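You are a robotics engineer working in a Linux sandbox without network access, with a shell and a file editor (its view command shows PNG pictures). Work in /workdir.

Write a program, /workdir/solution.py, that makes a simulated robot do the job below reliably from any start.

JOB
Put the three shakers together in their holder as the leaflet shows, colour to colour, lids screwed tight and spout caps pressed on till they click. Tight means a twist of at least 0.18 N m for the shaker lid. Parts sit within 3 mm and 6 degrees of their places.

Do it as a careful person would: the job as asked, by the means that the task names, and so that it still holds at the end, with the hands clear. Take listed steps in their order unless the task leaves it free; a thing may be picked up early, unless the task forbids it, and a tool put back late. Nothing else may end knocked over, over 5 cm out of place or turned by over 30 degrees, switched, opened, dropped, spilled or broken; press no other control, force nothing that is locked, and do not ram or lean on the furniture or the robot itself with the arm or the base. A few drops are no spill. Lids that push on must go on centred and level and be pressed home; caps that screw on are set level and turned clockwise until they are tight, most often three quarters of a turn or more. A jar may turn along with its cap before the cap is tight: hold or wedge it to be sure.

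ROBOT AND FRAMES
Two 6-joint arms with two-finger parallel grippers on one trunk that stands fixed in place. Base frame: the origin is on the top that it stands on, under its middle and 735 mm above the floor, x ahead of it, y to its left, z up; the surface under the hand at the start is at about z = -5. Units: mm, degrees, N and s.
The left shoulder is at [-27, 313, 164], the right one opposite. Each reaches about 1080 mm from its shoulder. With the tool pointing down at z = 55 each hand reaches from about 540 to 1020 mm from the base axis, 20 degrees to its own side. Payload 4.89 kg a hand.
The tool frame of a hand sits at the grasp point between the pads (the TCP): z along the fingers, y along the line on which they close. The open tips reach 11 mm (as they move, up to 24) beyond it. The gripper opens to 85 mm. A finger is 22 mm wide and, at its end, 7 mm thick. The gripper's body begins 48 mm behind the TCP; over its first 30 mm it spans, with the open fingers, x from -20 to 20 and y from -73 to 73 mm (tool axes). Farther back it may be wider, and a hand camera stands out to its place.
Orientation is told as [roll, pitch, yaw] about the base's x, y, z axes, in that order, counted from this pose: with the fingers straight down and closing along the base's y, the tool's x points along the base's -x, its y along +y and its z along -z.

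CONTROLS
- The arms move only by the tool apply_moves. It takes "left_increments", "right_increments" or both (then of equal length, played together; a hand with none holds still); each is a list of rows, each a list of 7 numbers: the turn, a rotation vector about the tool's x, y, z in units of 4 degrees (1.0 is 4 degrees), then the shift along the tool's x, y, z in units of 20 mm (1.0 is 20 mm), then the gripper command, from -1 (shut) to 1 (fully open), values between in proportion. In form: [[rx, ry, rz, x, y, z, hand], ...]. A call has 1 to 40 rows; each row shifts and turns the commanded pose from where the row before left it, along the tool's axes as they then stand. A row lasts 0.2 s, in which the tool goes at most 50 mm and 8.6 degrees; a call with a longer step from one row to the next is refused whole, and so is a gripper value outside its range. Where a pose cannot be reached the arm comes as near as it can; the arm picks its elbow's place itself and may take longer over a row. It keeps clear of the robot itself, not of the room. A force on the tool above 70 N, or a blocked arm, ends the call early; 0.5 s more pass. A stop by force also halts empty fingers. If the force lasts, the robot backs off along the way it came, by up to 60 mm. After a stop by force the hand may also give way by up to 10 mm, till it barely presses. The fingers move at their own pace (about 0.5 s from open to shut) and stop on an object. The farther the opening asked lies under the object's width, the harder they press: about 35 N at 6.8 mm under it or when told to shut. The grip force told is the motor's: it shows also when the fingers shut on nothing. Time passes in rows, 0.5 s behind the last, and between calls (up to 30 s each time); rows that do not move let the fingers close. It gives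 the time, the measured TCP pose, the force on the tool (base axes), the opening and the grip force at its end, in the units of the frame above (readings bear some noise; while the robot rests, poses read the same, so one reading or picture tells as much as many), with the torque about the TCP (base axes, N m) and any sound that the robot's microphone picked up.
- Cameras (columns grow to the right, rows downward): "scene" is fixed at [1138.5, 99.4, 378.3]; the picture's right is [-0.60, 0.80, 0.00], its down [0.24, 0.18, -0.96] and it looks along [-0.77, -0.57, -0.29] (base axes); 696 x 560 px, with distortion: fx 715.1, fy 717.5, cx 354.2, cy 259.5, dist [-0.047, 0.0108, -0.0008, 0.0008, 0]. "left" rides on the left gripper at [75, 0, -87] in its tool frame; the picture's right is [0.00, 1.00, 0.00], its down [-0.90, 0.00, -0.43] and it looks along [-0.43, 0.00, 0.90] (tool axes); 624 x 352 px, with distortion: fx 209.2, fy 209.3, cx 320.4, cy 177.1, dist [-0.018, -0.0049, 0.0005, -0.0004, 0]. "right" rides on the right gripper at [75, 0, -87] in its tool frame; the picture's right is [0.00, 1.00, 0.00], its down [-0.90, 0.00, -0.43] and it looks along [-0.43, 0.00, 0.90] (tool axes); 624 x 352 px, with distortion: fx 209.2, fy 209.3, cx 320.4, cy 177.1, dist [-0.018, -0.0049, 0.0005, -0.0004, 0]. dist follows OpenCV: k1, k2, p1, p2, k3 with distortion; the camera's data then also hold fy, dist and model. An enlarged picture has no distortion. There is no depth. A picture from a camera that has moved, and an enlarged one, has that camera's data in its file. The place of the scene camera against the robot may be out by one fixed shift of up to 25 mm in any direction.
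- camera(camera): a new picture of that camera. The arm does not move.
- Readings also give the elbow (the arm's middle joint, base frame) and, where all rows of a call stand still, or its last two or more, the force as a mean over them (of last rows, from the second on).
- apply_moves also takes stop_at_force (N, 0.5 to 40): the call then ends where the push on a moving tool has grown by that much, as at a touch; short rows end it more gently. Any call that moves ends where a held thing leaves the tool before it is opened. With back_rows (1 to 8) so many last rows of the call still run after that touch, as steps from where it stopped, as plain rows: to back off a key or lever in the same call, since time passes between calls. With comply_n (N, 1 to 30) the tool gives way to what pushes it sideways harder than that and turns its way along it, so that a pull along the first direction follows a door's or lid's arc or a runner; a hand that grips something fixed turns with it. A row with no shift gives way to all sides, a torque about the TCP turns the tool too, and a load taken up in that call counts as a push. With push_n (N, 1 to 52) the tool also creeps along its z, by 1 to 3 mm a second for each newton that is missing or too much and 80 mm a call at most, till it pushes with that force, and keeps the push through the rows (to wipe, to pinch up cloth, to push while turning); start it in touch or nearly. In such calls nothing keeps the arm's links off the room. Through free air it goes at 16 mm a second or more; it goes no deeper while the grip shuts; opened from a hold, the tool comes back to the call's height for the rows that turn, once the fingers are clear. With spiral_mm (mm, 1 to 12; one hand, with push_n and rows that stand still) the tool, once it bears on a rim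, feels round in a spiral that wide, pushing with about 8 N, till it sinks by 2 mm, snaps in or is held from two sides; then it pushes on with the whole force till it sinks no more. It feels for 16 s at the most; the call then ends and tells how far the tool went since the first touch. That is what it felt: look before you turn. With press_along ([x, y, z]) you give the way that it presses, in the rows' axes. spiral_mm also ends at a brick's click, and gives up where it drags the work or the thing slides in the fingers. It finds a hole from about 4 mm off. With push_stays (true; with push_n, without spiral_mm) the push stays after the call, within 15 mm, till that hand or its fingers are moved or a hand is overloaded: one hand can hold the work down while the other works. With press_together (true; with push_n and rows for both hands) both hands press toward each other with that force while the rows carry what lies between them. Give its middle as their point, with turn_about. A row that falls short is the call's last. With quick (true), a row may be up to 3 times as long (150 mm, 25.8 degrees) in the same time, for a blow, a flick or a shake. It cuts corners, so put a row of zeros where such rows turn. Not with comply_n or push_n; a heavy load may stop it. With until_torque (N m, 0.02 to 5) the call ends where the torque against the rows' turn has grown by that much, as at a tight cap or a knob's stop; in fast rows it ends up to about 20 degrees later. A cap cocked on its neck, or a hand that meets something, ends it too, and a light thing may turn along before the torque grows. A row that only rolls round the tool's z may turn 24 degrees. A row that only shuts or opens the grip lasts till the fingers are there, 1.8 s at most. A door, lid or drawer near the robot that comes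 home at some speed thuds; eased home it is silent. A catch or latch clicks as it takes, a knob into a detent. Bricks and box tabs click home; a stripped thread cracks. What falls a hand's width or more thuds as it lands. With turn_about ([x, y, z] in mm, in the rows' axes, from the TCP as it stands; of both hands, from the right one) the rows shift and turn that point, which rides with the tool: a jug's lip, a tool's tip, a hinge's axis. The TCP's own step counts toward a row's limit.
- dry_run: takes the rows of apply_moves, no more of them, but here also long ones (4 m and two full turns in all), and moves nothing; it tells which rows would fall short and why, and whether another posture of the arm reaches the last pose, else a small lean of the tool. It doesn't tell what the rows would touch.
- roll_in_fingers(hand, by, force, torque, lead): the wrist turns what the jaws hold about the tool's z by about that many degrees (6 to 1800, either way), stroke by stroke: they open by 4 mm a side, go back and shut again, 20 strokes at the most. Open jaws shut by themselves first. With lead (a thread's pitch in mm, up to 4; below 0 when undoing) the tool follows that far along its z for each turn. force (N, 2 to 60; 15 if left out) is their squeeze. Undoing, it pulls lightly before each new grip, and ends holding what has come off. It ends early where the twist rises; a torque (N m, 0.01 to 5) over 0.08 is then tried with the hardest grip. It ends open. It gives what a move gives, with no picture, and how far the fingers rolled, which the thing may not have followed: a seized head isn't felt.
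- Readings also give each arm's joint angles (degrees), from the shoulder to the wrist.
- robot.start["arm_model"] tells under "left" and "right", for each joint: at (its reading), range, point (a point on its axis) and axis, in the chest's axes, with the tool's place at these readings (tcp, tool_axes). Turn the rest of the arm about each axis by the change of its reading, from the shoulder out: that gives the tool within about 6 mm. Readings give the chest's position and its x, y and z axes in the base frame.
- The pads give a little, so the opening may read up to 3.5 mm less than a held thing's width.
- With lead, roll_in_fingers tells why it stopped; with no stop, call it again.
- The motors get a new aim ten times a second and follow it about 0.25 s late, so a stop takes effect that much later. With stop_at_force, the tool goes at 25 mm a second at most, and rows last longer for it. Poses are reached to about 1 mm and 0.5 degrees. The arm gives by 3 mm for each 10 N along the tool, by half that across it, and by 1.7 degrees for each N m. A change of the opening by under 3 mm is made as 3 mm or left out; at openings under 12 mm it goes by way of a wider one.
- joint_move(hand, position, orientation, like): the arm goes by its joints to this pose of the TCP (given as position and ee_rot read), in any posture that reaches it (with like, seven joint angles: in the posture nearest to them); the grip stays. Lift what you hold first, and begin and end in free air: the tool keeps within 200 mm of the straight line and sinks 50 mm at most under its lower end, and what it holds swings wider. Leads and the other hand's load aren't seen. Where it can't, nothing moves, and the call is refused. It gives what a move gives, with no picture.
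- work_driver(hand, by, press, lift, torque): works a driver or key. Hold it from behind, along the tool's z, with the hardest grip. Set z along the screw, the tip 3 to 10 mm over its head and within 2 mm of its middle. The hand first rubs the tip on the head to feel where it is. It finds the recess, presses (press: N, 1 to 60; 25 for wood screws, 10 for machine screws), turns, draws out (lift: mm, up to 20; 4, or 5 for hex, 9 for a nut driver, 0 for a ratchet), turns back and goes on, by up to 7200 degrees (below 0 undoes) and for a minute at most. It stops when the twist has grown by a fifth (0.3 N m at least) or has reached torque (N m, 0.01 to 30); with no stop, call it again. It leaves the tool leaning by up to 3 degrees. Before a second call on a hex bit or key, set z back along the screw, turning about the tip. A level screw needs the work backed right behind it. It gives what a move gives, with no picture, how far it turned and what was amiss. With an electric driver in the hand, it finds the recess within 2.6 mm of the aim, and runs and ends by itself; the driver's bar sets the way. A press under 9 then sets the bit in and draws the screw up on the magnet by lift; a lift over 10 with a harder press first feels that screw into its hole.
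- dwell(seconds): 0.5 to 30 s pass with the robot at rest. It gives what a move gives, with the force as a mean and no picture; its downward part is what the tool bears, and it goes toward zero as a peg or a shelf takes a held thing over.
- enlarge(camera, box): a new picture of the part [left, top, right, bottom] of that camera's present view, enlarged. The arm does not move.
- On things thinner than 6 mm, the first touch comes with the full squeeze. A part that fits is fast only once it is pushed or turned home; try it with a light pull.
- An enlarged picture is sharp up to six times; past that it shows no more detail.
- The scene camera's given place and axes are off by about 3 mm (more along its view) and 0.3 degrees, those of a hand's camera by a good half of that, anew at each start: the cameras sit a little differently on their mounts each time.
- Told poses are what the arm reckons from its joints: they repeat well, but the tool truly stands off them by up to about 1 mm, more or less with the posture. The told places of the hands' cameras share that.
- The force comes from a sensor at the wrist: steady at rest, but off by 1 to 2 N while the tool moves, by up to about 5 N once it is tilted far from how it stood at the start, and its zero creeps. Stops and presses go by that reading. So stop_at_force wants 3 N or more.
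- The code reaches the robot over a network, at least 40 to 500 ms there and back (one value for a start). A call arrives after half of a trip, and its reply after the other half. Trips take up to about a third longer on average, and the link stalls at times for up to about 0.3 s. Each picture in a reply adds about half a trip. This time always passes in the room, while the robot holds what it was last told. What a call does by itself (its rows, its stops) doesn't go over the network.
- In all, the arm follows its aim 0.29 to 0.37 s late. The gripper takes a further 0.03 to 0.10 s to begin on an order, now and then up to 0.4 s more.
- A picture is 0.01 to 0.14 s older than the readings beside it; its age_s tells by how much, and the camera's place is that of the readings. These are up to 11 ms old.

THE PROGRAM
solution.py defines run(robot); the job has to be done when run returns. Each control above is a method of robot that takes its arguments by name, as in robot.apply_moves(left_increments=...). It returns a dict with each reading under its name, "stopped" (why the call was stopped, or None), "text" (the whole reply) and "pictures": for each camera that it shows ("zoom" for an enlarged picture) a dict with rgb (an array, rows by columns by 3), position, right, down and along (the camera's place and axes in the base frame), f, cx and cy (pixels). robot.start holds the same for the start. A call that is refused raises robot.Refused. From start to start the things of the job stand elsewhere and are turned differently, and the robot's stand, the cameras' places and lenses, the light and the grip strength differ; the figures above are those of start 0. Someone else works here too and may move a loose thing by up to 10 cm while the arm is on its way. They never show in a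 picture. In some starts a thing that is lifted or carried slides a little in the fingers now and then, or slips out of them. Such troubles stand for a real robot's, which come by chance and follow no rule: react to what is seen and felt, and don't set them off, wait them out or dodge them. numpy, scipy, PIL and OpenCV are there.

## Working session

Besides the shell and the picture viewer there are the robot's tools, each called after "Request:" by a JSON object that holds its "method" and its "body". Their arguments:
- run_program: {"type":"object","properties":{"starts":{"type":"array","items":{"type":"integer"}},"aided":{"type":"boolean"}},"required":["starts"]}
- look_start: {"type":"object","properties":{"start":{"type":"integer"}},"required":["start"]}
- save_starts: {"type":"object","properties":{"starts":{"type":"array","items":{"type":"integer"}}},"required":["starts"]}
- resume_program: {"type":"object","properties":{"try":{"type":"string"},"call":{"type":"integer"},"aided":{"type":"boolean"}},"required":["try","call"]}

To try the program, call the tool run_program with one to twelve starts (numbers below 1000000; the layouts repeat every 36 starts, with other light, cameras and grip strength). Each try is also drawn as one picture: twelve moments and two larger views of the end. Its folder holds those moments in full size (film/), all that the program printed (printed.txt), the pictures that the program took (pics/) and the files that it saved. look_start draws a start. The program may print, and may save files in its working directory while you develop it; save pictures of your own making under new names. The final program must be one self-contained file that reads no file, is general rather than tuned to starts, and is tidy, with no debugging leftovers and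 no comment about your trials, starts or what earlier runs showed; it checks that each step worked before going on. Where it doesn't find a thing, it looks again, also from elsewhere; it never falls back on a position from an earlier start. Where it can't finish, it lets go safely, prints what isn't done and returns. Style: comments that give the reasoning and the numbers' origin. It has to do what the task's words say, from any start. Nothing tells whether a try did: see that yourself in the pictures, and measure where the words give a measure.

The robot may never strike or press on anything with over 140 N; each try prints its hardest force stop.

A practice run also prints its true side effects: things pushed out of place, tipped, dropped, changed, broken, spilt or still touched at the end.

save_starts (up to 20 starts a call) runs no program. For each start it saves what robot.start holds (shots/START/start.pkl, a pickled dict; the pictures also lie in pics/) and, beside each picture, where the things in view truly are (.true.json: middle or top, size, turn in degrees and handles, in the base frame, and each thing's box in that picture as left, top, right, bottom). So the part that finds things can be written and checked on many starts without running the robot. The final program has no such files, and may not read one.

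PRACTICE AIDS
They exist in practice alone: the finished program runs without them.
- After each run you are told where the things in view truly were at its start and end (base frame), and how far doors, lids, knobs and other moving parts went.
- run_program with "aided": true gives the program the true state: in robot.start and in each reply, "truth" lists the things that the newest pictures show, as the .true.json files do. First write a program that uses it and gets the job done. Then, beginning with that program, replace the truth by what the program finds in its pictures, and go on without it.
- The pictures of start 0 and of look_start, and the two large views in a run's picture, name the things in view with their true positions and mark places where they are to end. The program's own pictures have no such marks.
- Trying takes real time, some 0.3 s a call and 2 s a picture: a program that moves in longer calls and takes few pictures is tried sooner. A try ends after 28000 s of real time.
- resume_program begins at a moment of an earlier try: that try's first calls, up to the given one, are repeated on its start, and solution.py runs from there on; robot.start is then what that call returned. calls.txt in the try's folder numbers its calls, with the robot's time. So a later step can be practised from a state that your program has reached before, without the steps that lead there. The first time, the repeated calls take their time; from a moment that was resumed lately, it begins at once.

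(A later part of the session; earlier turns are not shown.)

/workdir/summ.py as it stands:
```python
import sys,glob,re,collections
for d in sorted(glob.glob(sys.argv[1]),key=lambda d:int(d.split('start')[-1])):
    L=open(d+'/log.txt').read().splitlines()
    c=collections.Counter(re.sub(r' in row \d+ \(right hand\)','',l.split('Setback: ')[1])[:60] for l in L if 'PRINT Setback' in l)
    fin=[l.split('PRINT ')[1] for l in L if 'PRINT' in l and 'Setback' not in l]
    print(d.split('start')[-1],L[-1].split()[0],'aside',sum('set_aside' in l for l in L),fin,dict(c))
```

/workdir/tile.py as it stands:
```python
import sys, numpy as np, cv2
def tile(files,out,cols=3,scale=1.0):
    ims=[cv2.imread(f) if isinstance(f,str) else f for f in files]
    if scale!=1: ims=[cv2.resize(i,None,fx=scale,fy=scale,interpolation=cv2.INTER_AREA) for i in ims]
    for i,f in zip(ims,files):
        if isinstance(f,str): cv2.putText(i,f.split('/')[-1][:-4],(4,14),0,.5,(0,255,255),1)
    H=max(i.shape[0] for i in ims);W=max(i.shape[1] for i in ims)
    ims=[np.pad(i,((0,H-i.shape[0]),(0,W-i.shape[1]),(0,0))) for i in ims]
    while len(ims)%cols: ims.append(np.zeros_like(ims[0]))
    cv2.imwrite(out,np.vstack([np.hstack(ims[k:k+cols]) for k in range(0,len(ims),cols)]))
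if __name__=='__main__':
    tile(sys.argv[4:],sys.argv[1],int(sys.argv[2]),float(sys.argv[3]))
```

Request:
{"method": "run_program", "body": {"starts": [50,52,54,55,57,58,41,40,43,60,61,65], "aided": true}}

```text
start 50: the program ran to its end; ended at 2146 s after 1393 calls; force stops 0; side effects: none; picture: runs/022_start50/film.png
truly, at the start (base frame, mm): shaker bottle middle [300.0, -273.0, 55.0], turned 53.0 degrees; mixing cage middle [554.0, -327.0, 12.0], turned 107.0 degrees; shaker bottle middle [729.0, -547.0, 55.0], turned 99.0 degrees; mixing cage middle [699.0, -320.0, 12.0], turned 2.0 degrees; shaker bottle middle [310.0, -562.0, 55.0], turned 82.0 degrees; mixing cage middle [421.0, -365.0, 12.0], turned 42.0 degrees; shaker lid middle [800.0, -441.0, 13.0], turned 95.0 degrees; spout cap middle [505.0, -559.0, 5.0], turned -43.0 degrees; shaker lid middle [375.0, -457.0, 13.0], turned -162.0 degrees; spout cap middle [659.0, -555.0, 5.0], turned 165.0 degrees; shaker lid middle [666.0, -408.0, 13.0], turned 52.0 degrees; spout cap middle [490.0, -424.0, 5.0], turned -66.0 degrees; leaflet middle [589.0, -730.0, 128.0], turned -169.0 degrees
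truly, at the end (base frame, mm): shaker bottle middle [653.0, -500.0, 61.0], turned -2.0 degrees; mixing cage middle [477.0, -499.0, 120.0], turned 110.0 degrees; shaker bottle middle [565.0, -500.0, 61.0], turned 178.0 degrees; shaker bottle middle [477.0, -500.0, 61.0], turned 88.0 degrees; mixing cage middle [565.0, -499.0, 120.0], turned 39.0 degrees; shaker lid middle [653.0, -500.0, 126.0], turned -88.0 degrees; spout cap middle [653.0, -500.0, 138.0], turned -44.0 degrees; shaker lid middle [565.0, -500.0, 126.0], turned 21.0 degrees; spout cap middle [565.0, -500.0, 138.0], turned 118.0 degrees; shaker lid middle [477.0, -500.0, 126.0], turned -132.0 degrees; spout cap middle [477.0, -500.0, 138.0], turned 51.0 degrees; leaflet middle [589.0, -730.0, 128.0], turned -169.0 degrees; whisk middle [903.0, -525.0, 59.0], turned -180.0 degrees; post sleeve middle [903.0, -475.0, 60.0], turned -180.0 degrees
All three shakers are put together.

start 52: the program ran to its end; ended at 2497 s after 1322 calls; force stops 0; side effects: none; picture: runs/022_start52/film.png
truly, at the start (base frame, mm): shaker bottle middle [352.0, -263.0, 55.0], turned 91.0 degrees; mixing cage middle [598.0, -344.0, 12.0], turned 124.0 degrees; shaker bottle middle [797.0, -551.0, 55.0], turned -89.0 degrees; mixing cage middle [710.0, -347.0, 12.0], turned 133.0 degrees; shaker bottle middle [387.0, -419.0, 55.0], turned -59.0 degrees; mixing cage middle [458.0, -307.0, 12.0], turned -117.0 degrees; shaker lid middle [822.0, -283.0, 13.0], turned -41.0 degrees; spout cap middle [525.0, -262.0, 5.0], turned 58.0 degrees; shaker lid middle [345.0, -506.0, 13.0], turned -87.0 degrees; spout cap middle [629.0, -431.0, 5.0], turned 161.0 degrees; shaker lid middle [751.0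, -463.0, 13.0], turned 172.0 degrees; spout cap middle [663.0, -562.0, 5.0], turned 123.0 degrees; leaflet middle [605.0, -719.0, 128.0], turned -175.0 degrees
truly, at the end (base frame, mm): shaker bottle middle [653.0, -500.0, 61.0], turned -2.0 degrees; mixing cage middle [478.0, -499.0, 120.0], turned 122.0 degrees; shaker bottle middle [565.0, -500.0, 61.0], turned -2.0 degrees; shaker bottle middle [477.0, -500.0, 61.0], turned -92.0 degrees; mixing cage middle [654.0, -499.0, 120.0], turned -75.0 degrees; shaker lid middle [653.0, -500.0, 126.0], turned 135.0 degrees; spout cap middle [653.0, -500.0, 138.0], turned 57.0 degrees; shaker lid middle [565.0, -500.0, 125.0], turned 118.0 degrees; spout cap middle [565.0, -500.0, 138.0], turned 162.0 degrees; shaker lid middle [477.0, -500.0, 126.0], turned -7.0 degrees; spout cap middle [477.0, -500.0, 138.0], turned 123.0 degrees; leaflet middle [605.0, -719.0, 128.0], turned -175.0 degrees; whisk middle [903.0, -525.0, 59.0], turned -180.0 degrees; post sleeve middle [903.0, -475.0, 60.0], turned -180.0 degrees
All three shakers are put together.

start 54: the program ran to its end; ended at 1926 s after 1271 calls; force stops 0; side effects: none; picture: runs/022_start54/film.png
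truly, at the start (base frame, mm): shaker bottle middle [339.0, -552.0, 55.0], turned -8.0 degrees; mixing cage middle [372.0, -330.0, 12.0], turned 158.0 degrees; shaker bottle middle [534.0, -340.0, 55.0], turned -100.0 degrees; mixing cage middle [614.0, -376.0, 12.0], turned 99.0 degrees; shaker bottle middle [262.0, -613.0, 55.0], turned -9.0 degrees; mixing cage middle [317.0, -409.0, 12.0], turned -94.0 degrees; shaker lid middle [792.0, -412.0, 13.0], turned -29.0 degrees; spout cap middle [557.0, -411.0, 5.0], turned -163.0 degrees; shaker lid middle [293.0, -245.0, 13.0], turned -99.0 degrees; spout cap middle [695.0, -414.0, 5.0], turned 35.0 degrees; shaker lid middle [714.0, -543.0, 13.0], turned -95.0 degrees; spout cap middle [454.0, -422.0, 5.0], turned 94.0 degrees; leaflet middle [527.0, -742.0, 128.0], turned 173.0 degrees
truly, at the end (base frame, mm): shaker bottle middle [602.0, -499.0, 61.0], turned 0.0 degrees; mixing cage middle [515.0, -500.0, 120.0], turned 154.0 degrees; shaker bottle middle [515.0, -500.0, 61.0], turned 178.0 degrees; mixing cage middle [602.0, -499.0, 120.0], turned 104.0 degrees; shaker bottle middle [427.0, -500.0, 61.0], turned -92.0 degrees; mixing cage middle [427.0, -500.0, 120.0], turned -89.0 degrees; shaker lid middle [602.0, -499.0, 125.0], turned 148.0 degrees; spout cap middle [602.0, -499.0, 138.0], turned 25.0 degrees; shaker lid middle [515.0, -500.0, 125.0], turned 58.0 degrees; spout cap middle [515.0, -500.0, 138.0], turned -51.0 degrees; shaker lid middle [427.0, -500.0, 126.0], turned 79.0 degrees; spout cap middle [427.0, -500.0, 138.0], turned 93.0 degrees; leaflet middle [527.0, -742.0, 128.0], turned 173.0 degrees
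All three shakers are put together.

start 55: the program ran to its end; ended at 1691 s after 952 calls; force stops 0; side effects: none; picture: runs/022_start55/film.png
truly, at the start (base frame, mm): shaker bottle middle [477.0, -300.0, 55.0], turned 27.0 degrees; mixing cage middle [630.0, -379.0, 12.0], turned 15.0 degrees; shaker bottle middle [711.0, -514.0, 55.0], turned 95.0 degrees; mixing cage middle [747.0, -277.0, 12.0], turned 104.0 degrees; shaker bottle middle [244.0, -561.0, 55.0], turned 99.0 degrees; mixing cage middle [376.0, -310.0, 12.0], turned -26.0 degrees; shaker lid middle [553.0, -212.0, 13.0], turned 14.0 degrees; spout cap middle [516.0, -583.0, 5.0], turned -23.0 degrees; shaker lid middle [205.0, -449.0, 13.0], turned 139.0 degrees; spout cap middle [726.0, -440.0, 5.0], turned 151.0 degrees; shaker lid middle [577.0, -310.0, 13.0], turned -179.0 degrees; spout cap middle [406.0, -418.0, 5.0], turned -82.0 degrees; leaflet middle [530.0, -743.0, 128.0], turned 172.0 degrees; whisk middle [803.0, -525.0, 59.0], turned -180.0 degrees; post sleeve middle [803.0, -475.0, 60.0], turned -180.0 degrees; post sleeve middle [803.0, -425.0, 60.0], turned -180.0 degrees
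truly, at the end (base frame, mm): shaker bottle middle [554.0, -500.0, 61.0], turned -1.0 degrees; mixing cage middle [377.0, -500.0, 120.0], turned 5.0 degrees; shaker bottle middle [465.0, -500.0, 61.0], turned 88.0 degrees; shaker bottle middle [377.0, -500.0, 61.0], turned 88.0 degrees; mixing cage middle [466.0, -500.0, 120.0], turned -28.0 degrees; shaker lid middle [554.0, -500.0, 126.0], turned -169.0 degrees; spout cap middle [554.0, -500.0, 138.0], turned -24.0 degrees; shaker lid middle [465.0, -500.0, 126.0], turned -44.0 degrees; spout cap middle [465.0, -500.0, 138.0], turned 151.0 degrees; shaker lid middle [377.0, -500.0, 126.0], turned -3.0 degrees; spout cap middle [377.0, -500.0, 138.0], turned -82.0 degrees; leaflet middle [530.0, -743.0, 128.0], turned 172.0 degrees; whisk middle [803.0, -525.0, 59.0], turned -180.0 degrees; post sleeve middle [803.0, -475.0, 60.0], turned -180.0 degrees
All three shakers are put together.

start 57: the program ran to its end; ended at 520 s after 1494 calls; force stops 0; side effects: none; picture: runs/022_start57/film.png
truly, at the start (base frame, mm): shaker bottle middle [288.0, -478.0, 55.0], turned 52.0 degrees; mixing cage middle [463.0, -397.0, 12.0], turned 63.0 degrees; shaker bottle middle [765.0, -631.0, 55.0], turned -149.0 degrees; mixing cage middle [745.0, -532.0, 12.0], turned -70.0 degrees; shaker bottle middle [308.0, -284.0, 55.0], turned -106.0 degrees; mixing cage middle [598.0, -385.0, 12.0], turned 98.0 degrees; shaker lid middle [750.0, -365.0, 13.0], turned -171.0 degrees; spout cap middle [385.0, -280.0, 5.0], turned -42.0 degrees; shaker lid middle [372.0, -378.0, 13.0], turned -36.0 degrees; spout cap middle [612.0, -245.0, 5.0], turned -123.0 degrees; shaker lid middle [818.0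, -244.0, 13.0], turned -14.0 degrees; spout cap middle [273.0, -407.0, 5.0], turned -74.0 degrees; leaflet middle [447.0, -668.0, 128.0], turned 172.0 degrees
truly, at the end (base frame, mm): shaker bottle middle [354.0, -225.0, 21.0], turned 72.0 degrees; mixing cage middle [463.0, -397.0, 12.0], turned 63.0 degrees; shaker bottle middle [516.0, -499.0, 61.0], turned -90.0 degrees; mixing cage middle [745.0, -532.0, 12.0], turned -70.0 degrees; shaker bottle middle [427.0, -499.0, 61.0], turned -90.0 degrees; mixing cage middle [598.0, -385.0, 12.0], turned 98.0 degrees; shaker lid middle [750.0, -365.0, 13.0], turned -171.0 degrees; spout cap middle [385.0, -280.0, 5.0], turned -42.0 degrees; shaker lid middle [372.0, -378.0, 13.0], turned -36.0 degrees; spout cap middle [612.0, -245.0, 5.0], turned -123.0 degrees; shaker lid middle [818.0, -244.0, 13.0], turned -14.0 degrees; spout cap middle [273.0, -407.0, 5.0], turned -74.0 degrees; leaflet middle [448.0, -669.0, 128.0], turned 172.0 degrees
Stopped: the hand has no room there
Not done: red shaker: bottle, cage, lid, cap; green shaker: cage, lid, cap; blue shaker: cage, lid, cap

start 58: the program ran to its end; ended at 2099 s after 1289 calls; force stops 0; side effects: none; picture: runs/022_start58/film.png
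truly, at the start (base frame, mm): shaker bottle middle [528.0, -410.0, 55.0], turned 167.0 degrees; mixing cage middle [573.0, -333.0, 12.0], turned -144.0 degrees; shaker bottle middle [782.0, -456.0, 55.0], turned 0.0 degrees; mixing cage middle [652.0, -331.0, 12.0], turned 150.0 degrees; shaker bottle middle [372.0, -313.0, 55.0], turned -104.0 degrees; mixing cage middle [397.0, -593.0, 12.0], turned 89.0 degrees; shaker lid middle [737.0, -570.0, 13.0], turned 0.0 degrees; spout cap middle [704.0, -431.0, 5.0], turned -77.0 degrees; shaker lid middle [335.0, -431.0, 13.0], turned -113.0 degrees; spout cap middle [637.0, -392.0, 5.0], turned 78.0 degrees; shaker lid middle [835.0, -247.0, 13.0], turned 141.0 degrees; spout cap middle [492.0, -595.0, 5.0], turned 84.0 degrees; leaflet middle [466.0, -730.0, 128.0], turned -179.0 degrees
truly, at the end (base frame, mm): shaker bottle middle [653.0, -500.0, 61.0], turned 88.0 degrees; mixing cage middle [566.0, -500.0, 120.0], turned -143.0 degrees; shaker bottle middle [565.0, -500.0, 61.0], turned -2.0 degrees; mixing cage middle [478.0, -500.0, 120.0], turned 164.0 degrees; shaker bottle middle [477.0, -500.0, 61.0], turned 178.0 degrees; mixing cage middle [654.0, -499.0, 120.0], turned 87.0 degrees; shaker lid middle [653.0, -500.0, 126.0], turned 175.0 degrees; spout cap middle [653.0, -500.0, 138.0], turned -76.0 degrees; shaker lid middle [565.0, -500.0, 125.0], turned 45.0 degrees; spout cap middle [565.0, -500.0, 138.0], turned 69.0 degrees; shaker lid middle [477.0, -500.0, 125.0], turned -53.0 degrees; spout cap middle [477.0, -500.0, 138.0], turned 57.0 degrees; leaflet middle [466.0, -730.0, 128.0], turned -179.0 degrees; whisk middle [903.0, -525.0, 59.0], turned -180.0 degrees; post sleeve middle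 [903.0, -475.0, 60.0], turned -180.0 degrees
All three shakers are put together.

start 41: the program ran to its end; ended at 1279 s after 822 calls; force stops 0; side effects: none; picture: runs/022_start41/film.png
truly, at the start (base frame, mm): shaker bottle middle [233.0, -583.0, 55.0], turned -167.0 degrees; mixing cage middle [418.0, -278.0, 12.0], turned -35.0 degrees; shaker bottle middle [616.0, -571.0, 55.0], turned -4.0 degrees; mixing cage middle [665.0, -364.0, 12.0], turned 136.0 degrees; shaker bottle middle [227.0, -402.0, 55.0], turned -177.0 degrees; mixing cage middle [408.0, -378.0, 12.0], turned 28.0 degrees; shaker lid middle [744.0, -531.0, 13.0], turned -74.0 degrees; spout cap middle [553.0, -349.0, 5.0], turned -34.0 degrees; shaker lid middle [304.0, -320.0, 13.0], turned 131.0 degrees; spout cap middle [798.0, -409.0, 5.0], turned 9.0 degrees; shaker lid middle [646.0, -240.0, 13.0], turned 140.0 degrees; spout cap middle [399.0, -571.0, 5.0], turned -148.0 degrees; leaflet middle [488.0, -738.0, 128.0], turned -178.0 degrees
truly, at the end (base frame, mm): shaker bottle middle [603.0, -500.0, 61.0], turned -92.0 degrees; mixing cage middle [427.0, -499.0, 120.0], turned -36.0 degrees; shaker bottle middle [515.0, -500.0, 61.0], turned -2.0 degrees; mixing cage middle [515.0, -500.0, 120.0], turned 133.0 degrees; shaker bottle middle [427.0, -500.0, 61.0], turned 89.0 degrees; mixing cage middle [602.0, -501.0, 120.0], turned 28.0 degrees; shaker lid middle [603.0, -500.0, 126.0], turned 89.0 degrees; spout cap middle [603.0, -500.0, 138.0], turned -32.0 degrees; shaker lid middle [515.0, -500.0, 125.0], turned -56.0 degrees; spout cap middle [515.0, -500.0, 138.0], turned 9.0 degrees; shaker lid middle [427.0, -500.0, 125.0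], turned -18.0 degrees; spout cap middle [427.0, -500.0, 138.0], turned -153.0 degrees; leaflet middle [488.0, -738.0, 128.0], turned -178.0 degrees
All three shakers are put together.

start 40: the program ran to its end; ended at 1764 s after 1095 calls; force stops 0; side effects: none; picture: runs/022_start40/film.png
truly, at the start (base frame, mm): shaker bottle middle [323.0, -406.0, 55.0], turned -121.0 degrees; mixing cage middle [580.0, -322.0, 12.0], turned 84.0 degrees; shaker bottle middle [712.0, -589.0, 55.0], turned 151.0 degrees; mixing cage middle [622.0, -395.0, 12.0], turned 178.0 degrees; shaker bottle middle [193.0, -488.0, 55.0], turned -130.0 degrees; mixing cage middle [302.0, -553.0, 12.0], turned 76.0 degrees; shaker lid middle [618.0, -247.0, 13.0], turned -66.0 degrees; spout cap middle [368.0, -298.0, 5.0], turned 133.0 degrees; shaker lid middle [525.0, -417.0, 13.0], turned 173.0 degrees; spout cap middle [751.0, -358.0, 5.0], turned 141.0 degrees; shaker lid middle [642.0, -478.0, 13.0], turned 157.0 degrees; spout cap middle [291.0, -321.0, 5.0], turned 106.0 degrees; leaflet middle [394.0, -720.0, 128.0], turned -178.0 degrees
truly, at the end (base frame, mm): shaker bottle middle [553.0, -500.0, 61.0], turned -92.0 degrees; mixing cage middle [466.0, -500.0, 120.0], turned -27.0 degrees; shaker bottle middle [465.0, -500.0, 61.0], turned 88.0 degrees; mixing cage middle [378.0, -500.0, 120.0], turned 176.0 degrees; shaker bottle middle [377.0, -500.0, 61.0], turned 89.0 degrees; shaker lid middle [553.0, -500.0, 126.0], turned 82.0 degrees; spout cap middle [553.0, -500.0, 138.0], turned 134.0 degrees; shaker lid middle [465.0, -500.0, 126.0], turned -11.0 degrees; spout cap middle [465.0, -500.0, 138.0], turned 140.0 degrees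; shaker lid middle [377.0, -500.0, 126.0], turned -13.0 degrees; spout cap middle [377.0, -500.0, 138.0], turned 106.0 degrees; leaflet middle [394.0, -720.0, 128.0], turned -178.0 degrees; whisk middle [803.0, -525.0, 59.0], turned -180.0 degrees
All three shakers are put together.

start 43: the program ran to its end; ended at 1485 s after 983 calls; force stops 0; side effects: none; picture: runs/022_start43/film.png
truly, at the start (base frame, mm): shaker bottle middle [269.0, -367.0, 55.0], turned -93.0 degrees; mixing cage middle [545.0, -415.0, 12.0], turned 65.0 degrees; shaker bottle middle [646.0, -508.0, 55.0], turned 81.0 degrees; mixing cage middle [477.0, -349.0, 12.0], turned -80.0 degrees; shaker bottle middle [271.0, -540.0, 55.0], turned -131.0 degrees; mixing cage middle [464.0, -560.0, 12.0], turned -67.0 degrees; shaker lid middle [640.0, -400.0, 13.0], turned 15.0 degrees; spout cap middle [348.0, -313.0, 5.0], turned -158.0 degrees; shaker lid middle [188.0, -577.0, 13.0], turned -5.0 degrees; spout cap middle [437.0, -420.0, 5.0], turned 34.0 degrees; shaker lid middle [649.0, -294.0, 13.0], turned 76.0 degrees; spout cap middle [329.0, -425.0, 5.0], turned 100.0 degrees; leaflet middle [514.0, -728.0, 128.0], turned 175.0 degrees
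truly, at the end (base frame, mm): shaker bottle middle [553.0, -500.0, 61.0], turned -92.0 degrees; mixing cage middle [465.0, -500.0, 120.0], turned 53.0 degrees; shaker bottle middle [465.0, -500.0, 61.0], turned 88.0 degrees; mixing cage middle [553.0, -500.0, 120.0], turned -82.0 degrees; shaker bottle middle [377.0, -500.0, 61.0], turned -2.0 degrees; mixing cage middle [377.0, -500.0, 120.0], turned -71.0 degrees; shaker lid middle [553.0, -500.0, 125.0], turned -172.0 degrees; spout cap middle [553.0, -500.0, 138.0], turned -157.0 degrees; shaker lid middle [465.0, -500.0, 125.0], turned -78.0 degrees; spout cap middle [465.0, -500.0, 138.0], turned 34.0 degrees; shaker lid middle [377.0, -500.0, 126.0], turned -110.0 degrees; spout cap middle [377.0, -500.0, 138.0], turned 101.0 degrees; leaflet middle [514.0, -728.0, 128.0], turned 175.0 degrees
All three shakers are put together.

start 60: the program ran to its end; ended at 2514 s after 1503 calls; force stops 0; side effects: none; picture: runs/022_start60/film.png
truly, at the start (base frame, mm): shaker bottle middle [267.0, -580.0, 55.0], turned -170.0 degrees; mixing cage middle [697.0, -309.0, 12.0], turned -23.0 degrees; shaker bottle middle [598.0, -466.0, 55.0], turned 163.0 degrees; mixing cage middle [714.0, -392.0, 12.0], turned -68.0 degrees; shaker bottle middle [404.0, -425.0, 55.0], turned -17.0 degrees; mixing cage middle [229.0, -411.0, 12.0], turned 20.0 degrees; shaker lid middle [500.0, -456.0, 13.0], turned 35.0 degrees; spout cap middle [346.0, -336.0, 5.0], turned -96.0 degrees; shaker lid middle [310.0, -473.0, 13.0], turned -165.0 degrees; spout cap middle [601.0, -603.0, 5.0], turned 153.0 degrees; shaker lid middle [819.0, -668.0, 13.0], turned 119.0 degrees; spout cap middle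 [797.0, -428.0, 5.0], turned -164.0 degrees; leaflet middle [513.0, -752.0, 128.0], turned -178.0 degrees
truly, at the end (base frame, mm): shaker bottle middle [603.0, -549.0, 61.0], turned -90.0 degrees; shaker bottle middle [515.0, -550.0, 61.0], turned 179.0 degrees; shaker bottle middle [427.0, -550.0, 61.0], turned 88.0 degrees; mixing cage middle [515.0, -549.0, 120.0], turned 20.0 degrees; shaker lid middle [603.0, -549.0, 126.0], turned -160.0 degrees; spout cap middle [603.0, -549.0, 138.0], turned -97.0 degrees; shaker lid middle [515.0, -550.0, 126.0], turned 0.0 degrees; spout cap middle [515.0, -550.0, 138.0], turned -103.0 degrees; shaker lid middle [427.0, -550.0, 126.0], turned -49.0 degrees; spout cap middle [427.0, -550.0, 138.0], turned 77.0 degrees; leaflet middle [513.0, -752.0, 128.0], turned -178.0 degrees; whisk middle [853.0, -575.0, 59.0], turned -180.0 degrees; post sleeve middle [853.0, -525.0, 60.0], turned -180.0 degrees
All three shakers are put together.

start 61: the program ran to its end; ended at 2584 s after 1413 calls; force stops 0; side effects: none; picture: runs/022_start61/film.png
truly, at the start (base frame, mm): shaker bottle middle [426.0, -190.0, 55.0], turned 0.0 degrees; mixing cage middle [536.0, -422.0, 12.0], turned -53.0 degrees; shaker bottle middle [444.0, -409.0, 55.0], turned 16.0 degrees; mixing cage middle [527.0, -236.0, 12.0], turned 60.0 degrees; shaker bottle middle [368.0, -311.0, 55.0], turned 100.0 degrees; mixing cage middle [206.0, -676.0, 12.0], turned 174.0 degrees; shaker lid middle [712.0, -214.0, 13.0], turned -122.0 degrees; spout cap middle [400.0, -566.0, 5.0], turned -74.0 degrees; shaker lid middle [210.0, -363.0, 13.0], turned 0.0 degrees; spout cap middle [638.0, -529.0, 5.0], turned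 70.0 degrees; shaker lid middle [665.0, -362.0, 13.0], turned -79.0 degrees; spout cap middle [490.0, -567.0, 5.0], turned -74.0 degrees; leaflet middle [507.0, -718.0, 128.0], turned -179.0 degrees
truly, at the end (base frame, mm): shaker bottle middle [554.0, -500.0, 61.0], turned -1.0 degrees; mixing cage middle [377.0, -499.0, 120.0], turned -37.0 degrees; shaker bottle middle [466.0, -500.0, 61.0], turned 179.0 degrees; mixing cage middle [465.0, -500.0, 120.0], turned 59.0 degrees; shaker bottle middle [377.0, -499.0, 61.0], turned 90.0 degrees; shaker lid middle [554.0, -500.0, 125.0], turned 34.0 degrees; spout cap middle [554.0, -500.0, 138.0], turned -50.0 degrees; shaker lid middle [466.0, -500.0, 126.0], turned 160.0 degrees; spout cap middle [466.0, -500.0, 138.0], turned 71.0 degrees; shaker lid middle [377.0, -499.0, 125.0], turned 89.0 degrees; spout cap middle [377.0, -499.0, 138.0], turned -17.0 degrees; leaflet middle [507.0, -718.0, 128.0], turned -179.0 degrees
All three shakers are put together.

start 65: the simulator could not run this start; take another
```

```bash
cd /workdir; ls runs/022_start65 2>/dev/null | head -3; python3 summ.py 'runs/022_start[456][0-478]' 2>&1 | cut -c1-420; python3 summ.py 'runs/022_start55' | cut -c1-400; grep -c " drag " runs/022*/log.txt | grep -v ":0"
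```

```text
40 1763.5 aside 3 ['All three shakers are put together.'] {'the green lid is not where it was': 1, 'dropped on purpose': 6, 'a move was stopped: the held thing left the tool': 1}
41 1279.1 aside 2 ['All three shakers are put together.'] {'dropped on purpose': 4}
43 1484.5 aside 6 ['All three shakers are put together.'] {'dropped on purpose': 5}
50 2146.2 aside 9 ['All three shakers are put together.'] {'dropped on purpose': 9, 'a move was stopped: the held thing left the tool': 1, 'the white cage is not where it was': 1}
52 2496.7 aside 11 ['All three shakers are put together.'] {'dropped on purpose': 7, 'the green bottle could not be stood up': 1}
54 1926.3 aside 8 ['All three shakers are put together.'] {'dropped on purpose': 8}
57 519.6 aside 2 ['Stopped: the hand has no room there', 'Not done: red shaker: bottle, cage, lid, cap; green shaker: cage, lid, cap; blue shaker: cage, lid, cap'] {'a move was stopped: the held thing left the tool': 1, 'the hand has no room there': 20}
58 2099.1 aside 5 ['All three shakers are put together.'] {'the blue cap is not where it was': 1, 'dropped on purpose': 9}
60 2513.4 aside 11 ['All three shakers are put together.'] {'dropped on purpose': 10, 'the blue cap could not be stood up': 1}
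61 2583.8 aside 6 ['All three shakers are put together.'] {'a move was stopped: the held thing left the tool': 2, 'dropped on purpose': 8}
55 1691.1 aside 2 ['All three shakers are put together.'] {'dropped on purpose': 6}
```

```bash
cd /workdir; n=$(grep -n "DROP" runs/022_start57/log.txt | tail -1 | cut -d: -f1); grep -v "see\[" runs/022_start57/log.txt | awk '/DROP/{c++} c>=1' | cut -c1-210 | uniq -f1 | head -70
```

```text
(no output)
```

```bash
cd /workdir; n=$(grep -n "SETBACK" runs/022_start57/log.txt | head -1 | cut -d: -f1); tail -n +$((n-6)) runs/022_start57/log.txt | grep -v "seen_in_seat" | cut -c1-200 | head -62; ls runs/022_start57/*.pkl
```

```text
 124.2   see[27] measure red bottle foot [ 288.2 -477.6   -5. ] d [0.  0.1 0. ] tilt 0.0 m 0.84
 126.3     mv 1  [ 287.7 -477.8   83.5] [-127.4    0.2   -0.2] F [0.6, 0.1, -0.7] Tz 0.02 gap 52.0 
 126.3   see[28] pick red bottle foot [ 288.3 -477.9   -5. ] d [ 0.1 -0.3  0. ] tilt 0.0 m 0.80
 126.3 place red
 126.3   chose [ 602.5 -499.4   89.5] [-89.9   0.2   0. ] 66 room 40.5 cost 0.3
 128.9     mv 23  [ 360.2 -482.3  166.1] [-118.7    0.3   -0.2] F [0.0, 0.1, -0.5] Tz 0.03 gap 0.0 stopped in row 7 : the held thing left the tool
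 128.9 SETBACK in place a move was stopped in row 7 (right hand): the held thing left the tool
 128.9 PRINT Setback: a move was stopped in row 7 (right hand): the held thing left the tool
 128.9 recover
 131.7     mv 1  [ 360.1 -482.3  205. ] [-118.7    0.4   -0.1] F [0.1, 0.3, -1.4] Tz 0.0 gap 85.2 
 131.7 check_shakers
 140.4   stacks [[], [], []]
 183.9 survey
 183.9 examine bottle red [ 344. -523.   55.]
 201.7   TRUE [318.0, -510.0, 21.0] tilt 90 err 0.4 -0 cpu 1.9
 201.7   loose 12 clutter 18565
 201.7    [ 449.1 -639.7  126.9] -8
 201.7 pick blue bottle
 201.7   chose [ 309.  -283.2   83.6] [-106.3    0.     0. ] 70 room 58.0 cost 0.4
 212.4   see[32] measure blue bottle foot [ 308.7 -284.1   -5. ] d [-0.3 -0.8  0. ] tilt 0.0 m 0.83
 214.5     mv 5 stop_a=6 [ 308.7 -284.3  145.1] [-105.9    0.1   -0.1] F [0.2, 0.0, -0.2] Tz 0.02 gap 70.3 
 214.5   see[33] measure blue bottle foot [ 308.8 -284.2   -5. ] d [ 0.  -0.1  0. ] tilt 0.0 m 0.84
 218.3     mv 14 stop_a=6 [ 308.9 -284.1   84.1] [-106.     0.1   -0.1] F [0.7, 0.2, -0.1] Tz 0.01 gap 70.3 
 218.3   see[34] measure blue bottle foot [ 308.9 -283.9   -5. ] d [0.1 0.3 0. ] tilt 0.0 m 0.82
 220.4     mv 1  [ 309.  -284.1   84.4] [-106.2    0.1   -0.1] F [0.4, -0.1, -0.4] Tz 0.01 gap 52.0 
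 220.4   see[35] pick blue bottle foot [ 309.9 -284.4   -5. ] d [ 1.  -0.5  0. ] tilt 0.0 m 0.77
 220.4 place blue
 220.4   chose [ 426.2 -499.3   90.4] [-89.9   0.1   0. ] 66 room 28.6 cost 0.1
 225.8   see[36] measure_held blue bottle foot [ 427.4 -500.7   77.2] d [ 0.  -0.8 -0.3] tilt 0.5 m 0.80
 230.6     mv 10 stop_a=6 [ 426.5 -499.3  126.5] [-90.2   0.5   0. ] F [0.1, -0.7, -1.5] Tz 0.02 gap 52.0 
 238.4     mv 15 comply=3 stop_a=12 [ 426.4 -499.   115.6] [-90.2   0.4  -0.1] F [-0.2, -0.6, 1.2] Tz 0.02 gap 52.0 stopped in row 7 : the force on the tool changed by as much as was asked
 239.6     mv 12 comply=3 stop_a=12 [ 426.9 -498.9  115.5] [-90.2   0.3  -0.5] F [0.4, -0.3, 1.0] Tz 0.01 gap 52.0 stopped in row 4 : the force on the tool changed by as much as was asked
 240.9     mv 12 comply=3 stop_a=12 [ 427.4 -498.8  115.4] [-90.3   0.2  -0.8] F [1.0, -0.3, 1.0] Tz 0.01 gap 52.0 stopped in row 4 : the force on the tool changed by as much as was asked
 240.9   short 24.7 False
 242.3   see[37] measure_held blue bottle foot [ 427.  -499.6   45.7] d [-0.1 -0.4  0.1] tilt 0.1 m 0.80
 249.1     mv 15 comply=3 stop_a=12 [ 426.8 -498.6   89.9] [-90.    0.2   0.1] F [0.1, 0.4, 0.2] Tz 0.02 gap 52.0 stopped in row 15 : the force on the tool changed by as much as was asked
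 249.1   short -0.6 True
 250.3     mv 1  [ 426.8 -498.6   89.9] [-90.    0.2   0.1] F [0.3, 0.4, -0.6] Tz 0.04 gap 66.0 
 252.3 pick green bottle
 252.3   chose [ 766.7 -631.3   85.2] [-59.2  10.    0. ] 70 room 24.7 cost 4.2
 260.0   see[40] measure green bottle foot [ 765.5 -630.4   -5. ] d [-0.4 -0.6  0. ] tilt 0.0 m 0.86
 262.1     mv 5 stop_a=6 [ 767.  -632.5  148.1] [-58.7   9.9  -0.1] F [-0.3, 0.5, -0.7] Tz 0.03 gap 70.0 
 262.1   see[41] measure green bottle foot [ 765.3 -630.    -5. ] d [-0.2  0.4  0. ] tilt 0.0 m 0.88
 267.0     mv 14 stop_a=6 [ 766.2 -630.7   85.2] [-58.7  10.4   0. ] F [0.2, 0.4, -0.2] Tz 0.03 gap 70.0 
 267.0   see[42] measure green bottle foot [ 765.4 -630.3   -5. ] d [ 0.2 -0.3  0. ] tilt 0.0 m 0.82
 271.7     mv 1  [ 766.5 -631.5   85.6] [-58.7   9.9   0. ] F [0.2, 0.1, -0.4] Tz 0.01 gap 52.0 
 271.7   see[43] pick green bottle foot [ 766.6 -629.6   -5. ] d [1.2 0.7 0. ] tilt 0.0 m 0.78
 271.7 place green
 271.7   chose [ 516.9 -500.4   91.6] [0.1 9.9 0. ] 66 room 42.2 cost 0.5
 279.9   see[44] measure_held green bottle foot [ 514.3 -501.    74.5] d [-0.6 -1.  -2.6] tilt 0.7 m 0.80
 284.4     mv 9 stop_a=6 [ 516.4 -499.3  129.5] [-0.1  9.1  0.1] F [0.3, 0.2, -0.9] Tz 0.03 gap 52.0 
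 288.1     mv 15 comply=3 stop_a=12 [ 517.3 -499.1   94.2] [-0.1  9.6  0. ] F [0.2, 0.7, 0.4] Tz 0.03 gap 52.0 stopped in row 15 : the force on the tool changed by as much as was asked
 288.1   short 0.0 True
 289.3     mv 1  [ 517.3 -499.1   94.1] [-0.1  9.6  0. ] F [0.5, 0.6, -0.5] Tz 0.02 gap 66.0 
 291.1 set_aside red bottle
 291.1 pick red bottle
 291.1    dry choose 9  row 4, 5 (row 4: joint 6 at its end (1 is at the shoulder); short by 2.0 mm and 10.0 degrees; another posture of the arm reaches the last pos
 291.1    dry choose 9  row 4, 5 (row 4: joint 6 at its end (1 is at the shoulder); short by 2.0 mm and 10.0 degrees; another posture of the arm reaches the last pos
 291.1   chose [ 285.7 -497.4   28.6] [-21.4   6.    0. ] 70 room 2.7 cost 30.9
 298.1   see[47] measure red bottle foot [ 263.  -488.1   21. ] d [ 1.3 -0.1  0. ] tilt 90.0 m 0.81
 302.9     mv 19 stop_a=6 [ 287.8 -497.8   77.9] [-21.4   6.    0. ] F [0.3, 0.1, -0.6] Tz 0.03 gap 70.0 
 302.9   see[48] measure red bottle foot [ 263.  -488.4   21. ] d [ 0.  -0.3  0. ] tilt 90.0 m 0.85
runs/022_start57/anys.pkl
runs/022_start57/fits.pkl
runs/022_start57/world54.pkl
```

```bash
cd /workdir; awk '$1>=302' runs/022_start57/log.txt | grep -v "seen_in_seat" | cut -c1-190 | uniq -f1 | head -42;  grep -c "dry choose" runs/022_start57/log.txt; grep "dry choose" runs/022_start57/log.txt | sed 's/short by.*//' | cut -c8- | sort | uniq -c | sort -rn | head
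```

```text
 302.9     mv 19 stop_a=6 [ 287.8 -497.8   77.9] [-21.4   6.    0. ] F [0.3, 0.1, -0.6] Tz 0.03 gap 70.0 
 302.9   see[48] measure red bottle foot [ 263.  -488.4   21. ] d [ 0.  -0.3  0. ] tilt 90.0 m 0.85
 306.1     mv 11 stop_a=6 [ 287.  -497.5   29.2] [-20.9   6.    0. ] F [0.5, 0.1, -0.9] Tz 0.01 gap 70.0 
 306.1   see[49] measure red bottle foot [ 261.9 -487.6   21. ] d [-1.2  0.8  0. ] tilt 90.0 m 0.85
 309.6     mv 1  [ 285.5 -497.1   28.1] [-20.9   6.    0. ] F [0.5, 0.2, -0.8] Tz 0.04 gap 52.0 
 309.6   see[50] measure_held red bottle foot [ 261.8 -487.7   20.4] d [-0.  -0.1 -0.6] tilt 89.4 m 0.87
 309.6 put_down
 309.6   chose [ 292.6 -199.9   34.7] [-30. -40.   0.] 70.0 room 37.1 cost 26.1
 309.6    dry travel 18  row 5, 6, 7, 8, 9, 10, 11, 12, 13, 14, 15, 16, 17, 18 (row 5: the arm would meet the robot's body; short by 7.0 mm and 1.0 degrees; another p
 309.6    dry travel 21  row 4, 5, 6, 7, 8, 9, 10, 11, 12, 13, 14, 15, 16, 17, 18, 19, 20, 21 (row 4: the arm would meet the robot's body; short by 11.0 mm and 2.0 de
 323.6     mv 21 stop_a=4 [ 293.5 -200.3   34.4] [-29.9 -39.9   0.2] F [0.6, -1.4, -0.8] Tz 0.1 gap 52.0 stopped in row 19 : the force on the tool changed by as much as was asked
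 324.8     mv 1  [ 293.5 -200.3   34.4] [-30.  -39.9   0.2] F [0.7, -1.5, -1.7] Tz 0.1 gap 70.0 
 327.4 examine bottle red [ 318.  -214.    54.7]
 344.1   TRUE [355.0, -223.0, 21.0] tilt 90 err 1.1 -0 cpu 1.8
 344.1 set_aside red bottle
 344.1 pick red bottle
 344.1   chose [ 365.6 -227.7   27.5] [161.3 -30.8   0. ] 70 room 12.3 cost 5.8
 355.8   see[51] measure red bottle foot [ 297.8 -204.5   21. ] d [0.3 0.1 0. ] tilt 90.0 m 0.97
 360.6     mv 19 stop_a=6 [ 365.5 -227.9   79.7] [161.2 -30.5   0.1] F [-0.2, 0.9, -0.2] Tz 0.08 gap 70.0 
 360.6   see[52] measure red bottle foot [ 297.8 -204.    21. ] d [0.  0.5 0. ] tilt 90.0 m 0.94
 363.9     mv 12 stop_a=6 [ 366.  -226.9   27.3] [161.4 -30.9  -0.1] F [-0.4, 1.0, 0.0] Tz 0.06 gap 70.0 
 363.9   see[53] measure red bottle foot [ 297.2 -206.    21. ] d [-0.6 -2.   0. ] tilt 90.0 m 0.90
 368.4     mv 1  [ 365.7 -228.2   27.5] [162.5 -30.7   0.2] F [-0.5, 0.8, -0.6] Tz 0.08 gap 52.0 
 368.4   see[54] measure_held red bottle foot [ 296.9 -206.8   21.5] d [-0.3 -0.8  0.5] tilt 90.2 m 0.94
 368.4 put_down
 368.4    dry choose 9  row 1, 2 (row 1: joint 6 at its end (1 is at the shoulder); short by 56.0 mm and 1.0 degrees; another posture of the arm reaches the last pos
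 368.4    dry choose 9  row 1 (row 1: joint 6 at its end (1 is at the shoulder); short by 56.0 mm and 1.0 degrees; another posture of the arm reaches the last pose)
 368.4    dry choose 9  row 1, 2 (row 1: joint 6 at its end (1 is at the shoulder); short by 56.0 mm and 1.0 degrees; another posture of the arm reaches the last pos
 368.4    dry choose 9  row 1, 2, 3, 4, 5 (row 1: joint 6 at its end (1 is at the shoulder); short by 56.0 mm and 1.0 degrees; another posture of the arm reaches the
 368.4    dry choose 9  row 1 (row 1: joint 6 at its end (1 is at the shoulder); short by 56.0 mm and 1.0 degrees; another posture of the arm reaches the last pose)
 368.4    dry choose 9  row 1, 2 (row 1: joint 6 at its end (1 is at the shoulder); short by 56.0 mm and 1.0 degrees; another posture of the arm reaches the last pos
 368.4    dry choose 9  row 1 (row 1: joint 6 at its end (1 is at the shoulder); short by 56.0 mm and 1.0 degrees; another posture of the arm reaches the last pose)
 368.4    dry choose 9  row 1, 2 (row 1: joint 6 at its end (1 is at the shoulder); short by 56.0 mm and 1.0 degrees; another posture of the arm reaches the last pos
 368.4    dry choose 9  row 1, 2, 3, 4, 5 (row 1: joint 6 at its end (1 is at the shoulder); short by 56.0 mm and 1.0 degrees; another posture of the arm reaches the
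 368.4    dry choose 9  row 1 (row 1: joint 6 at its end (1 is at the shoulder); short by 56.0 mm and 1.0 degrees; another posture of the arm reaches the last pose)
 368.4    dry choose 9  row 1, 2 (row 1: joint 6 at its end (1 is at the shoulder); short by 56.0 mm and 1.0 degrees; another posture of the arm reaches the last pos
 368.4    dry choose 9  row 1 (row 1: joint 6 at its end (1 is at the shoulder); short by 56.0 mm and 1.0 degrees; another posture of the arm reaches the last pose)
 368.4    dry choose 9  row 1, 2 (row 1: joint 6 at its end (1 is at the shoulder); short by 56.0 mm and 1.0 degrees; another posture of the arm reaches the last pos
 368.4    dry choose 9  row 1, 2, 3, 4, 5 (row 1: joint 6 at its end (1 is at the shoulder); short by 56.0 mm and 1.0 degrees; another posture of the arm reaches the
 368.4    dry choose 9  row 1 (row 1: joint 6 at its end (1 is at the shoulder); short by 56.0 mm and 1.0 degrees; another posture of the arm reaches the last pose)
 368.4    dry choose 9  row 1, 2 (row 1: joint 6 at its end (1 is at the shoulder); short by 56.0 mm and 1.0 degrees; another posture of the arm reaches the last pos
 368.4    dry choose 9  row 1, 2, 3, 4, 5 (row 1: joint 6 at its end (1 is at the shoulder); short by 56.0 mm and 1.0 degrees; another posture of the arm reaches the
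1262
   1029    dry choose 9  row 1 (row 1: joint 6 at its end (1 is at the shoulder); 
    147    dry choose 9  row 1, 2 (row 1: joint 6 at its end (1 is at the shoulder); 
     84    dry choose 9  row 1, 2, 3, 4, 5 (row 1: joint 6 at its end (1 is at the shoulder); 
      2    dry choose 9  row 4, 5 (row 4: joint 6 at its end (1 is at the shoulder); 
```

```bash
cd /workdir; for s in 52 60; do echo == $s; n=$(grep -n "could not be stood up" runs/022_start$s/log.txt | head -1 | cut -d: -f1); head -n $n runs/022_start$s/log.txt | grep "chose\|TRUE\|measure_held\|set_aside\|drag" | tail -21 | cut -c1-130; done; grep -h "dry travel" runs/022*/log.txt | sed 's/.*(row [0-9]*: //; s/;.*//' | sort | uniq -c
```

```text
== 52
 915.7   see[80] measure_held red bottle foot [ 654.6 -499.7   40.3] d [ 0.9  0.1 -5.3] tilt 0.5 m 0.94
 930.2 set_aside green bottle
 930.2   chose [ 805.5 -523.2   28.6] [13.7  6.   0. ] 70 room 11.0 cost 15.1
 953.0   see[86] measure_held green bottle foot [ 738.9 -539.2   20.8] d [ 0.  -0.3 -0.2] tilt 89.8 m 0.91
 953.0   chose [ 775.  -382.1   66.3] [  0. -40.   0.] 70.1 room 24.3 cost 26.6
 985.6   TRUE [799.0, -382.0, 21.0] tilt 90 err 0.6 -0 cpu 1.8
 985.6 set_aside green bottle
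 985.6   chose [ 810.5 -381.6   27.9] [-0.5 24.4  0. ] 70 room 13.9 cost 10.0
1007.1   see[90] measure_held green bottle foot [ 738.9 -381.    21. ] d [-0.2  0.3  0.1] tilt 90.6 m 0.98
1007.1   chose [ 771.6 -382.2   73.1] [  0. -40.   0.] 70.1 room 30.4 cost 15.9
1041.0   TRUE [823.0, -382.0, 21.0] tilt 90 err 0.9 -0 cpu 1.6
1041.0 set_aside green bottle
1041.0   chose [ 832.6 -381.8   28.6] [0.2 6.  0. ] 70 room 17.6 cost 14.6
1061.9   see[94] measure_held green bottle foot [ 764.4 -381.5   21. ] d [-0.1  0.4  0.1] tilt 90.6 m 0.93
1061.9   chose [ 774.4 -381.9   67. ] [  0. -40.   0.] 70.1 room 24.8 cost 26.8
1093.7   TRUE [802.0, -382.0, 21.0] tilt 90 err 0.7 -0 cpu 1.7
1093.7 set_aside green bottle
1093.7   chose [ 812.7 -382.2   28.4] [-0.  15.2  0. ] 70 room 20.1 cost 12.3
1115.0   see[98] measure_held green bottle foot [ 742.3 -382.1   21.5] d [-0.6  0.1  0.5] tilt 91.4 m 0.96
1115.0   chose [ 773.1 -382.1   71.3] [  0. -40.   0.] 70.1 room 28.8 cost 21.8
1147.8   TRUE [813.0, -382.0, 21.0] tilt 90 err 1.2 -0 cpu 1.7
== 60
1958.4   TRUE [708.0, -468.0, 5.0] tilt 180 err 1.2 0 cpu 0.9
1958.4 set_aside blue cap
1958.4   chose [ 717.2 -461.6   23.2] [-150.  -40.    0.] 46 room 25.5 cost 28.5
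1977.7   see[260] measure_held blue cap foot [ 706.5 -469.    13.4] d [-1.4 -0.9 -0.6] tilt 176.4 m 0.94
1977.7   chose [ 772.  -430.3   21. ] [60. 52.  0.] 45.5 room 22.2 cost 56.8
2008.9   TRUE [764.0, -447.0, 9.0] tilt 89 err 1.8 1 cpu 1.0
2008.9 set_aside blue cap
2008.9   chose [ 770.  -436.1   23.2] [-117.7  -40.     0. ] 46 room 18.9 cost 2.2
2025.7   see[264] measure_held blue cap foot [ 762.  -453.1    9.2] d [0.2 0.3 0.4] tilt 91.6 m 0.83
2025.7   chose [ 775.4 -418.    18.2] [60.  51.9  0. ] 46.1 room 19.6 cost 1.4
2055.9   TRUE [769.0, -430.0, 5.0] tilt 180 err 0.9 0 cpu 1.0
2055.9 set_aside blue cap
2055.9   chose [ 774.5 -420.    23.2] [-120.  -40.    0.] 46 room 25.5 cost 28.5
2073.8   see[268] measure_held blue cap foot [ 769.6 -431.3   13.8] d [-0.6 -1.2 -0.2] tilt 175.8 m 0.93
2073.8   chose [ 783.6 -401.3   21.3] [60. 52.  0.] 46.1 room 22.5 cost 56.8
2102.8   TRUE [774.0, -418.0, 9.0] tilt 89 err 2.5 1 cpu 0.8
2102.8 set_aside blue cap
2102.8   chose [ 780.1 -406.4   23.2] [-117.8  -40.     0. ] 46 room 25.5 cost 2.1
2119.1   see[272] measure_held blue cap foot [ 771.7 -424.5    9.7] d [-0.2 -0.8  0.9] tilt 96.1 m 0.82
2119.1   chose [ 781.8 -387.    18.2] [60. 52.  0.] 46.1 room 19.5 cost 3.8
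2147.7   TRUE [775.0, -400.0, 5.0] tilt 180 err 0.9 0 cpu 0.7
      1 joint 6 at its end (1 is at the shoulder)
      7 the arm would meet the robot's body
```

```bash
cd /workdir; cat anys.py; cat devview.py | head -40; grep -n "examine blue cap\|TRUE" runs/022_start60/log.txt | tail -14 | cut -c1-120
```

```text
from devview import *
import pickle
def anys(d):
    white,err,A=pickle.load(open(d+'/anys.pkl','rb')); lens=Lens(white,err); out=[]
    for n,kn,c,near,tr,vs in A:
        views=[View({**p,'rgb':cv2.imdecode(b,1)},lens,Pose(at,*ang),gap) for p,b,at,ang,gap in vs]
        out.append((n,{k.name:k for k in KINDS}[kn],c,near,tr,views))
    return out
import glob, json, numpy as np, cv2
from devcam import load
from tile import tile
src=''.join(open(f).read() for f in sorted(glob.glob('/workdir/src/*.py')))
exec(compile(src,'solution_all','exec'),globals())
CAMT=np.array([[0,1,0],[-.9026,0,-.4305],[-.4305,0,.9026]]).T
def mkview(path,lens,gap=85.):
    P=load(path); M=np.array([P['right'],P['down'],P['along']]).T; R=M@CAMT.T
    yaw=np.degrees(np.arctan2(-R[0,1],R[1,1])); own=(turn(Z,yaw)@DOWN).T@R[:,2]
    return View(P,lens,Pose(P['position']-R@[75,0,-87],yaw,np.degrees(np.arctan2(own[0],own[2]))),gap)
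def overlay(view,parts,txt='',hand=True,gain=1):
    im=np.clip(np.asarray(view.picture['rgb'])[...,::-1].astype(float)*gain,0,255).astype(np.uint8).copy()
    if hand:
        cs,_=cv2.findContours((view.clear<.5).astype(np.uint8),cv2.RETR_LIST,cv2.CHAIN_APPROX_SIMPLE); cv2.drawContours(im,cs,-1,(255,128,0),1)
    for p in parts:
        own,n,o=outline(view,p)
        for q,oo in zip(view.project(p.points(own)),o):
            if np.all(np.abs(q)<5000): cv2.circle(im,(int(q[0]*16),int(q[1]*16)),10,(0,255,255) if oo else (255,0,255),-1,shift=4)
    cv2.putText(im,txt,(4,im.shape[0]-6),0,.5,(0,0,0),3);cv2.putText(im,txt,(4,im.shape[0]-6),0,.5,(255,255,255),1)
    return im
520:1478.2   TRUE [358.0, -337.0, 5.0] tilt 0 err 1.6 0 cpu 0.9
554:1577.8   TRUE [695.0, -570.0, 5.0] tilt 0 err 1.4 0 cpu 1.0
587:1677.5   TRUE [702.0, -447.0, 5.0] tilt 0 err 1.2 0 cpu 1.0
641:1830.1   TRUE [708.0, -468.0, 5.0] tilt 180 err 1.2 0 cpu 0.9
672:1938.0   TRUE [697.0, -569.0, 5.0] tilt 0 err 1.2 0 cpu 1.0
674:1958.4   TRUE [708.0, -468.0, 5.0] tilt 180 err 1.2 0 cpu 0.9
693:2008.9   TRUE [764.0, -447.0, 9.0] tilt 89 err 1.8 1 cpu 1.0
709:2055.9   TRUE [769.0, -430.0, 5.0] tilt 180 err 0.9 0 cpu 1.0
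727:2102.8   TRUE [774.0, -418.0, 9.0] tilt 89 err 2.5 1 cpu 0.8
744:2147.7   TRUE [775.0, -400.0, 5.0] tilt 180 err 0.9 0 cpu 0.7
759:2224.1   TRUE [775.0, -400.0, 5.0] tilt 180 err 0.8 0 cpu 0.7
803:2315.6   TRUE [749.0, -372.0, 9.0] tilt 90 err 0.5 -0 cpu 0.7
822:2360.7   TRUE [750.0, -363.0, 5.0] tilt 0 err 0.9 0 cpu 0.7
849:2457.3   TRUE [726.0, -375.0, 5.0] tilt 0 err 0.7 0 cpu 0.7
```

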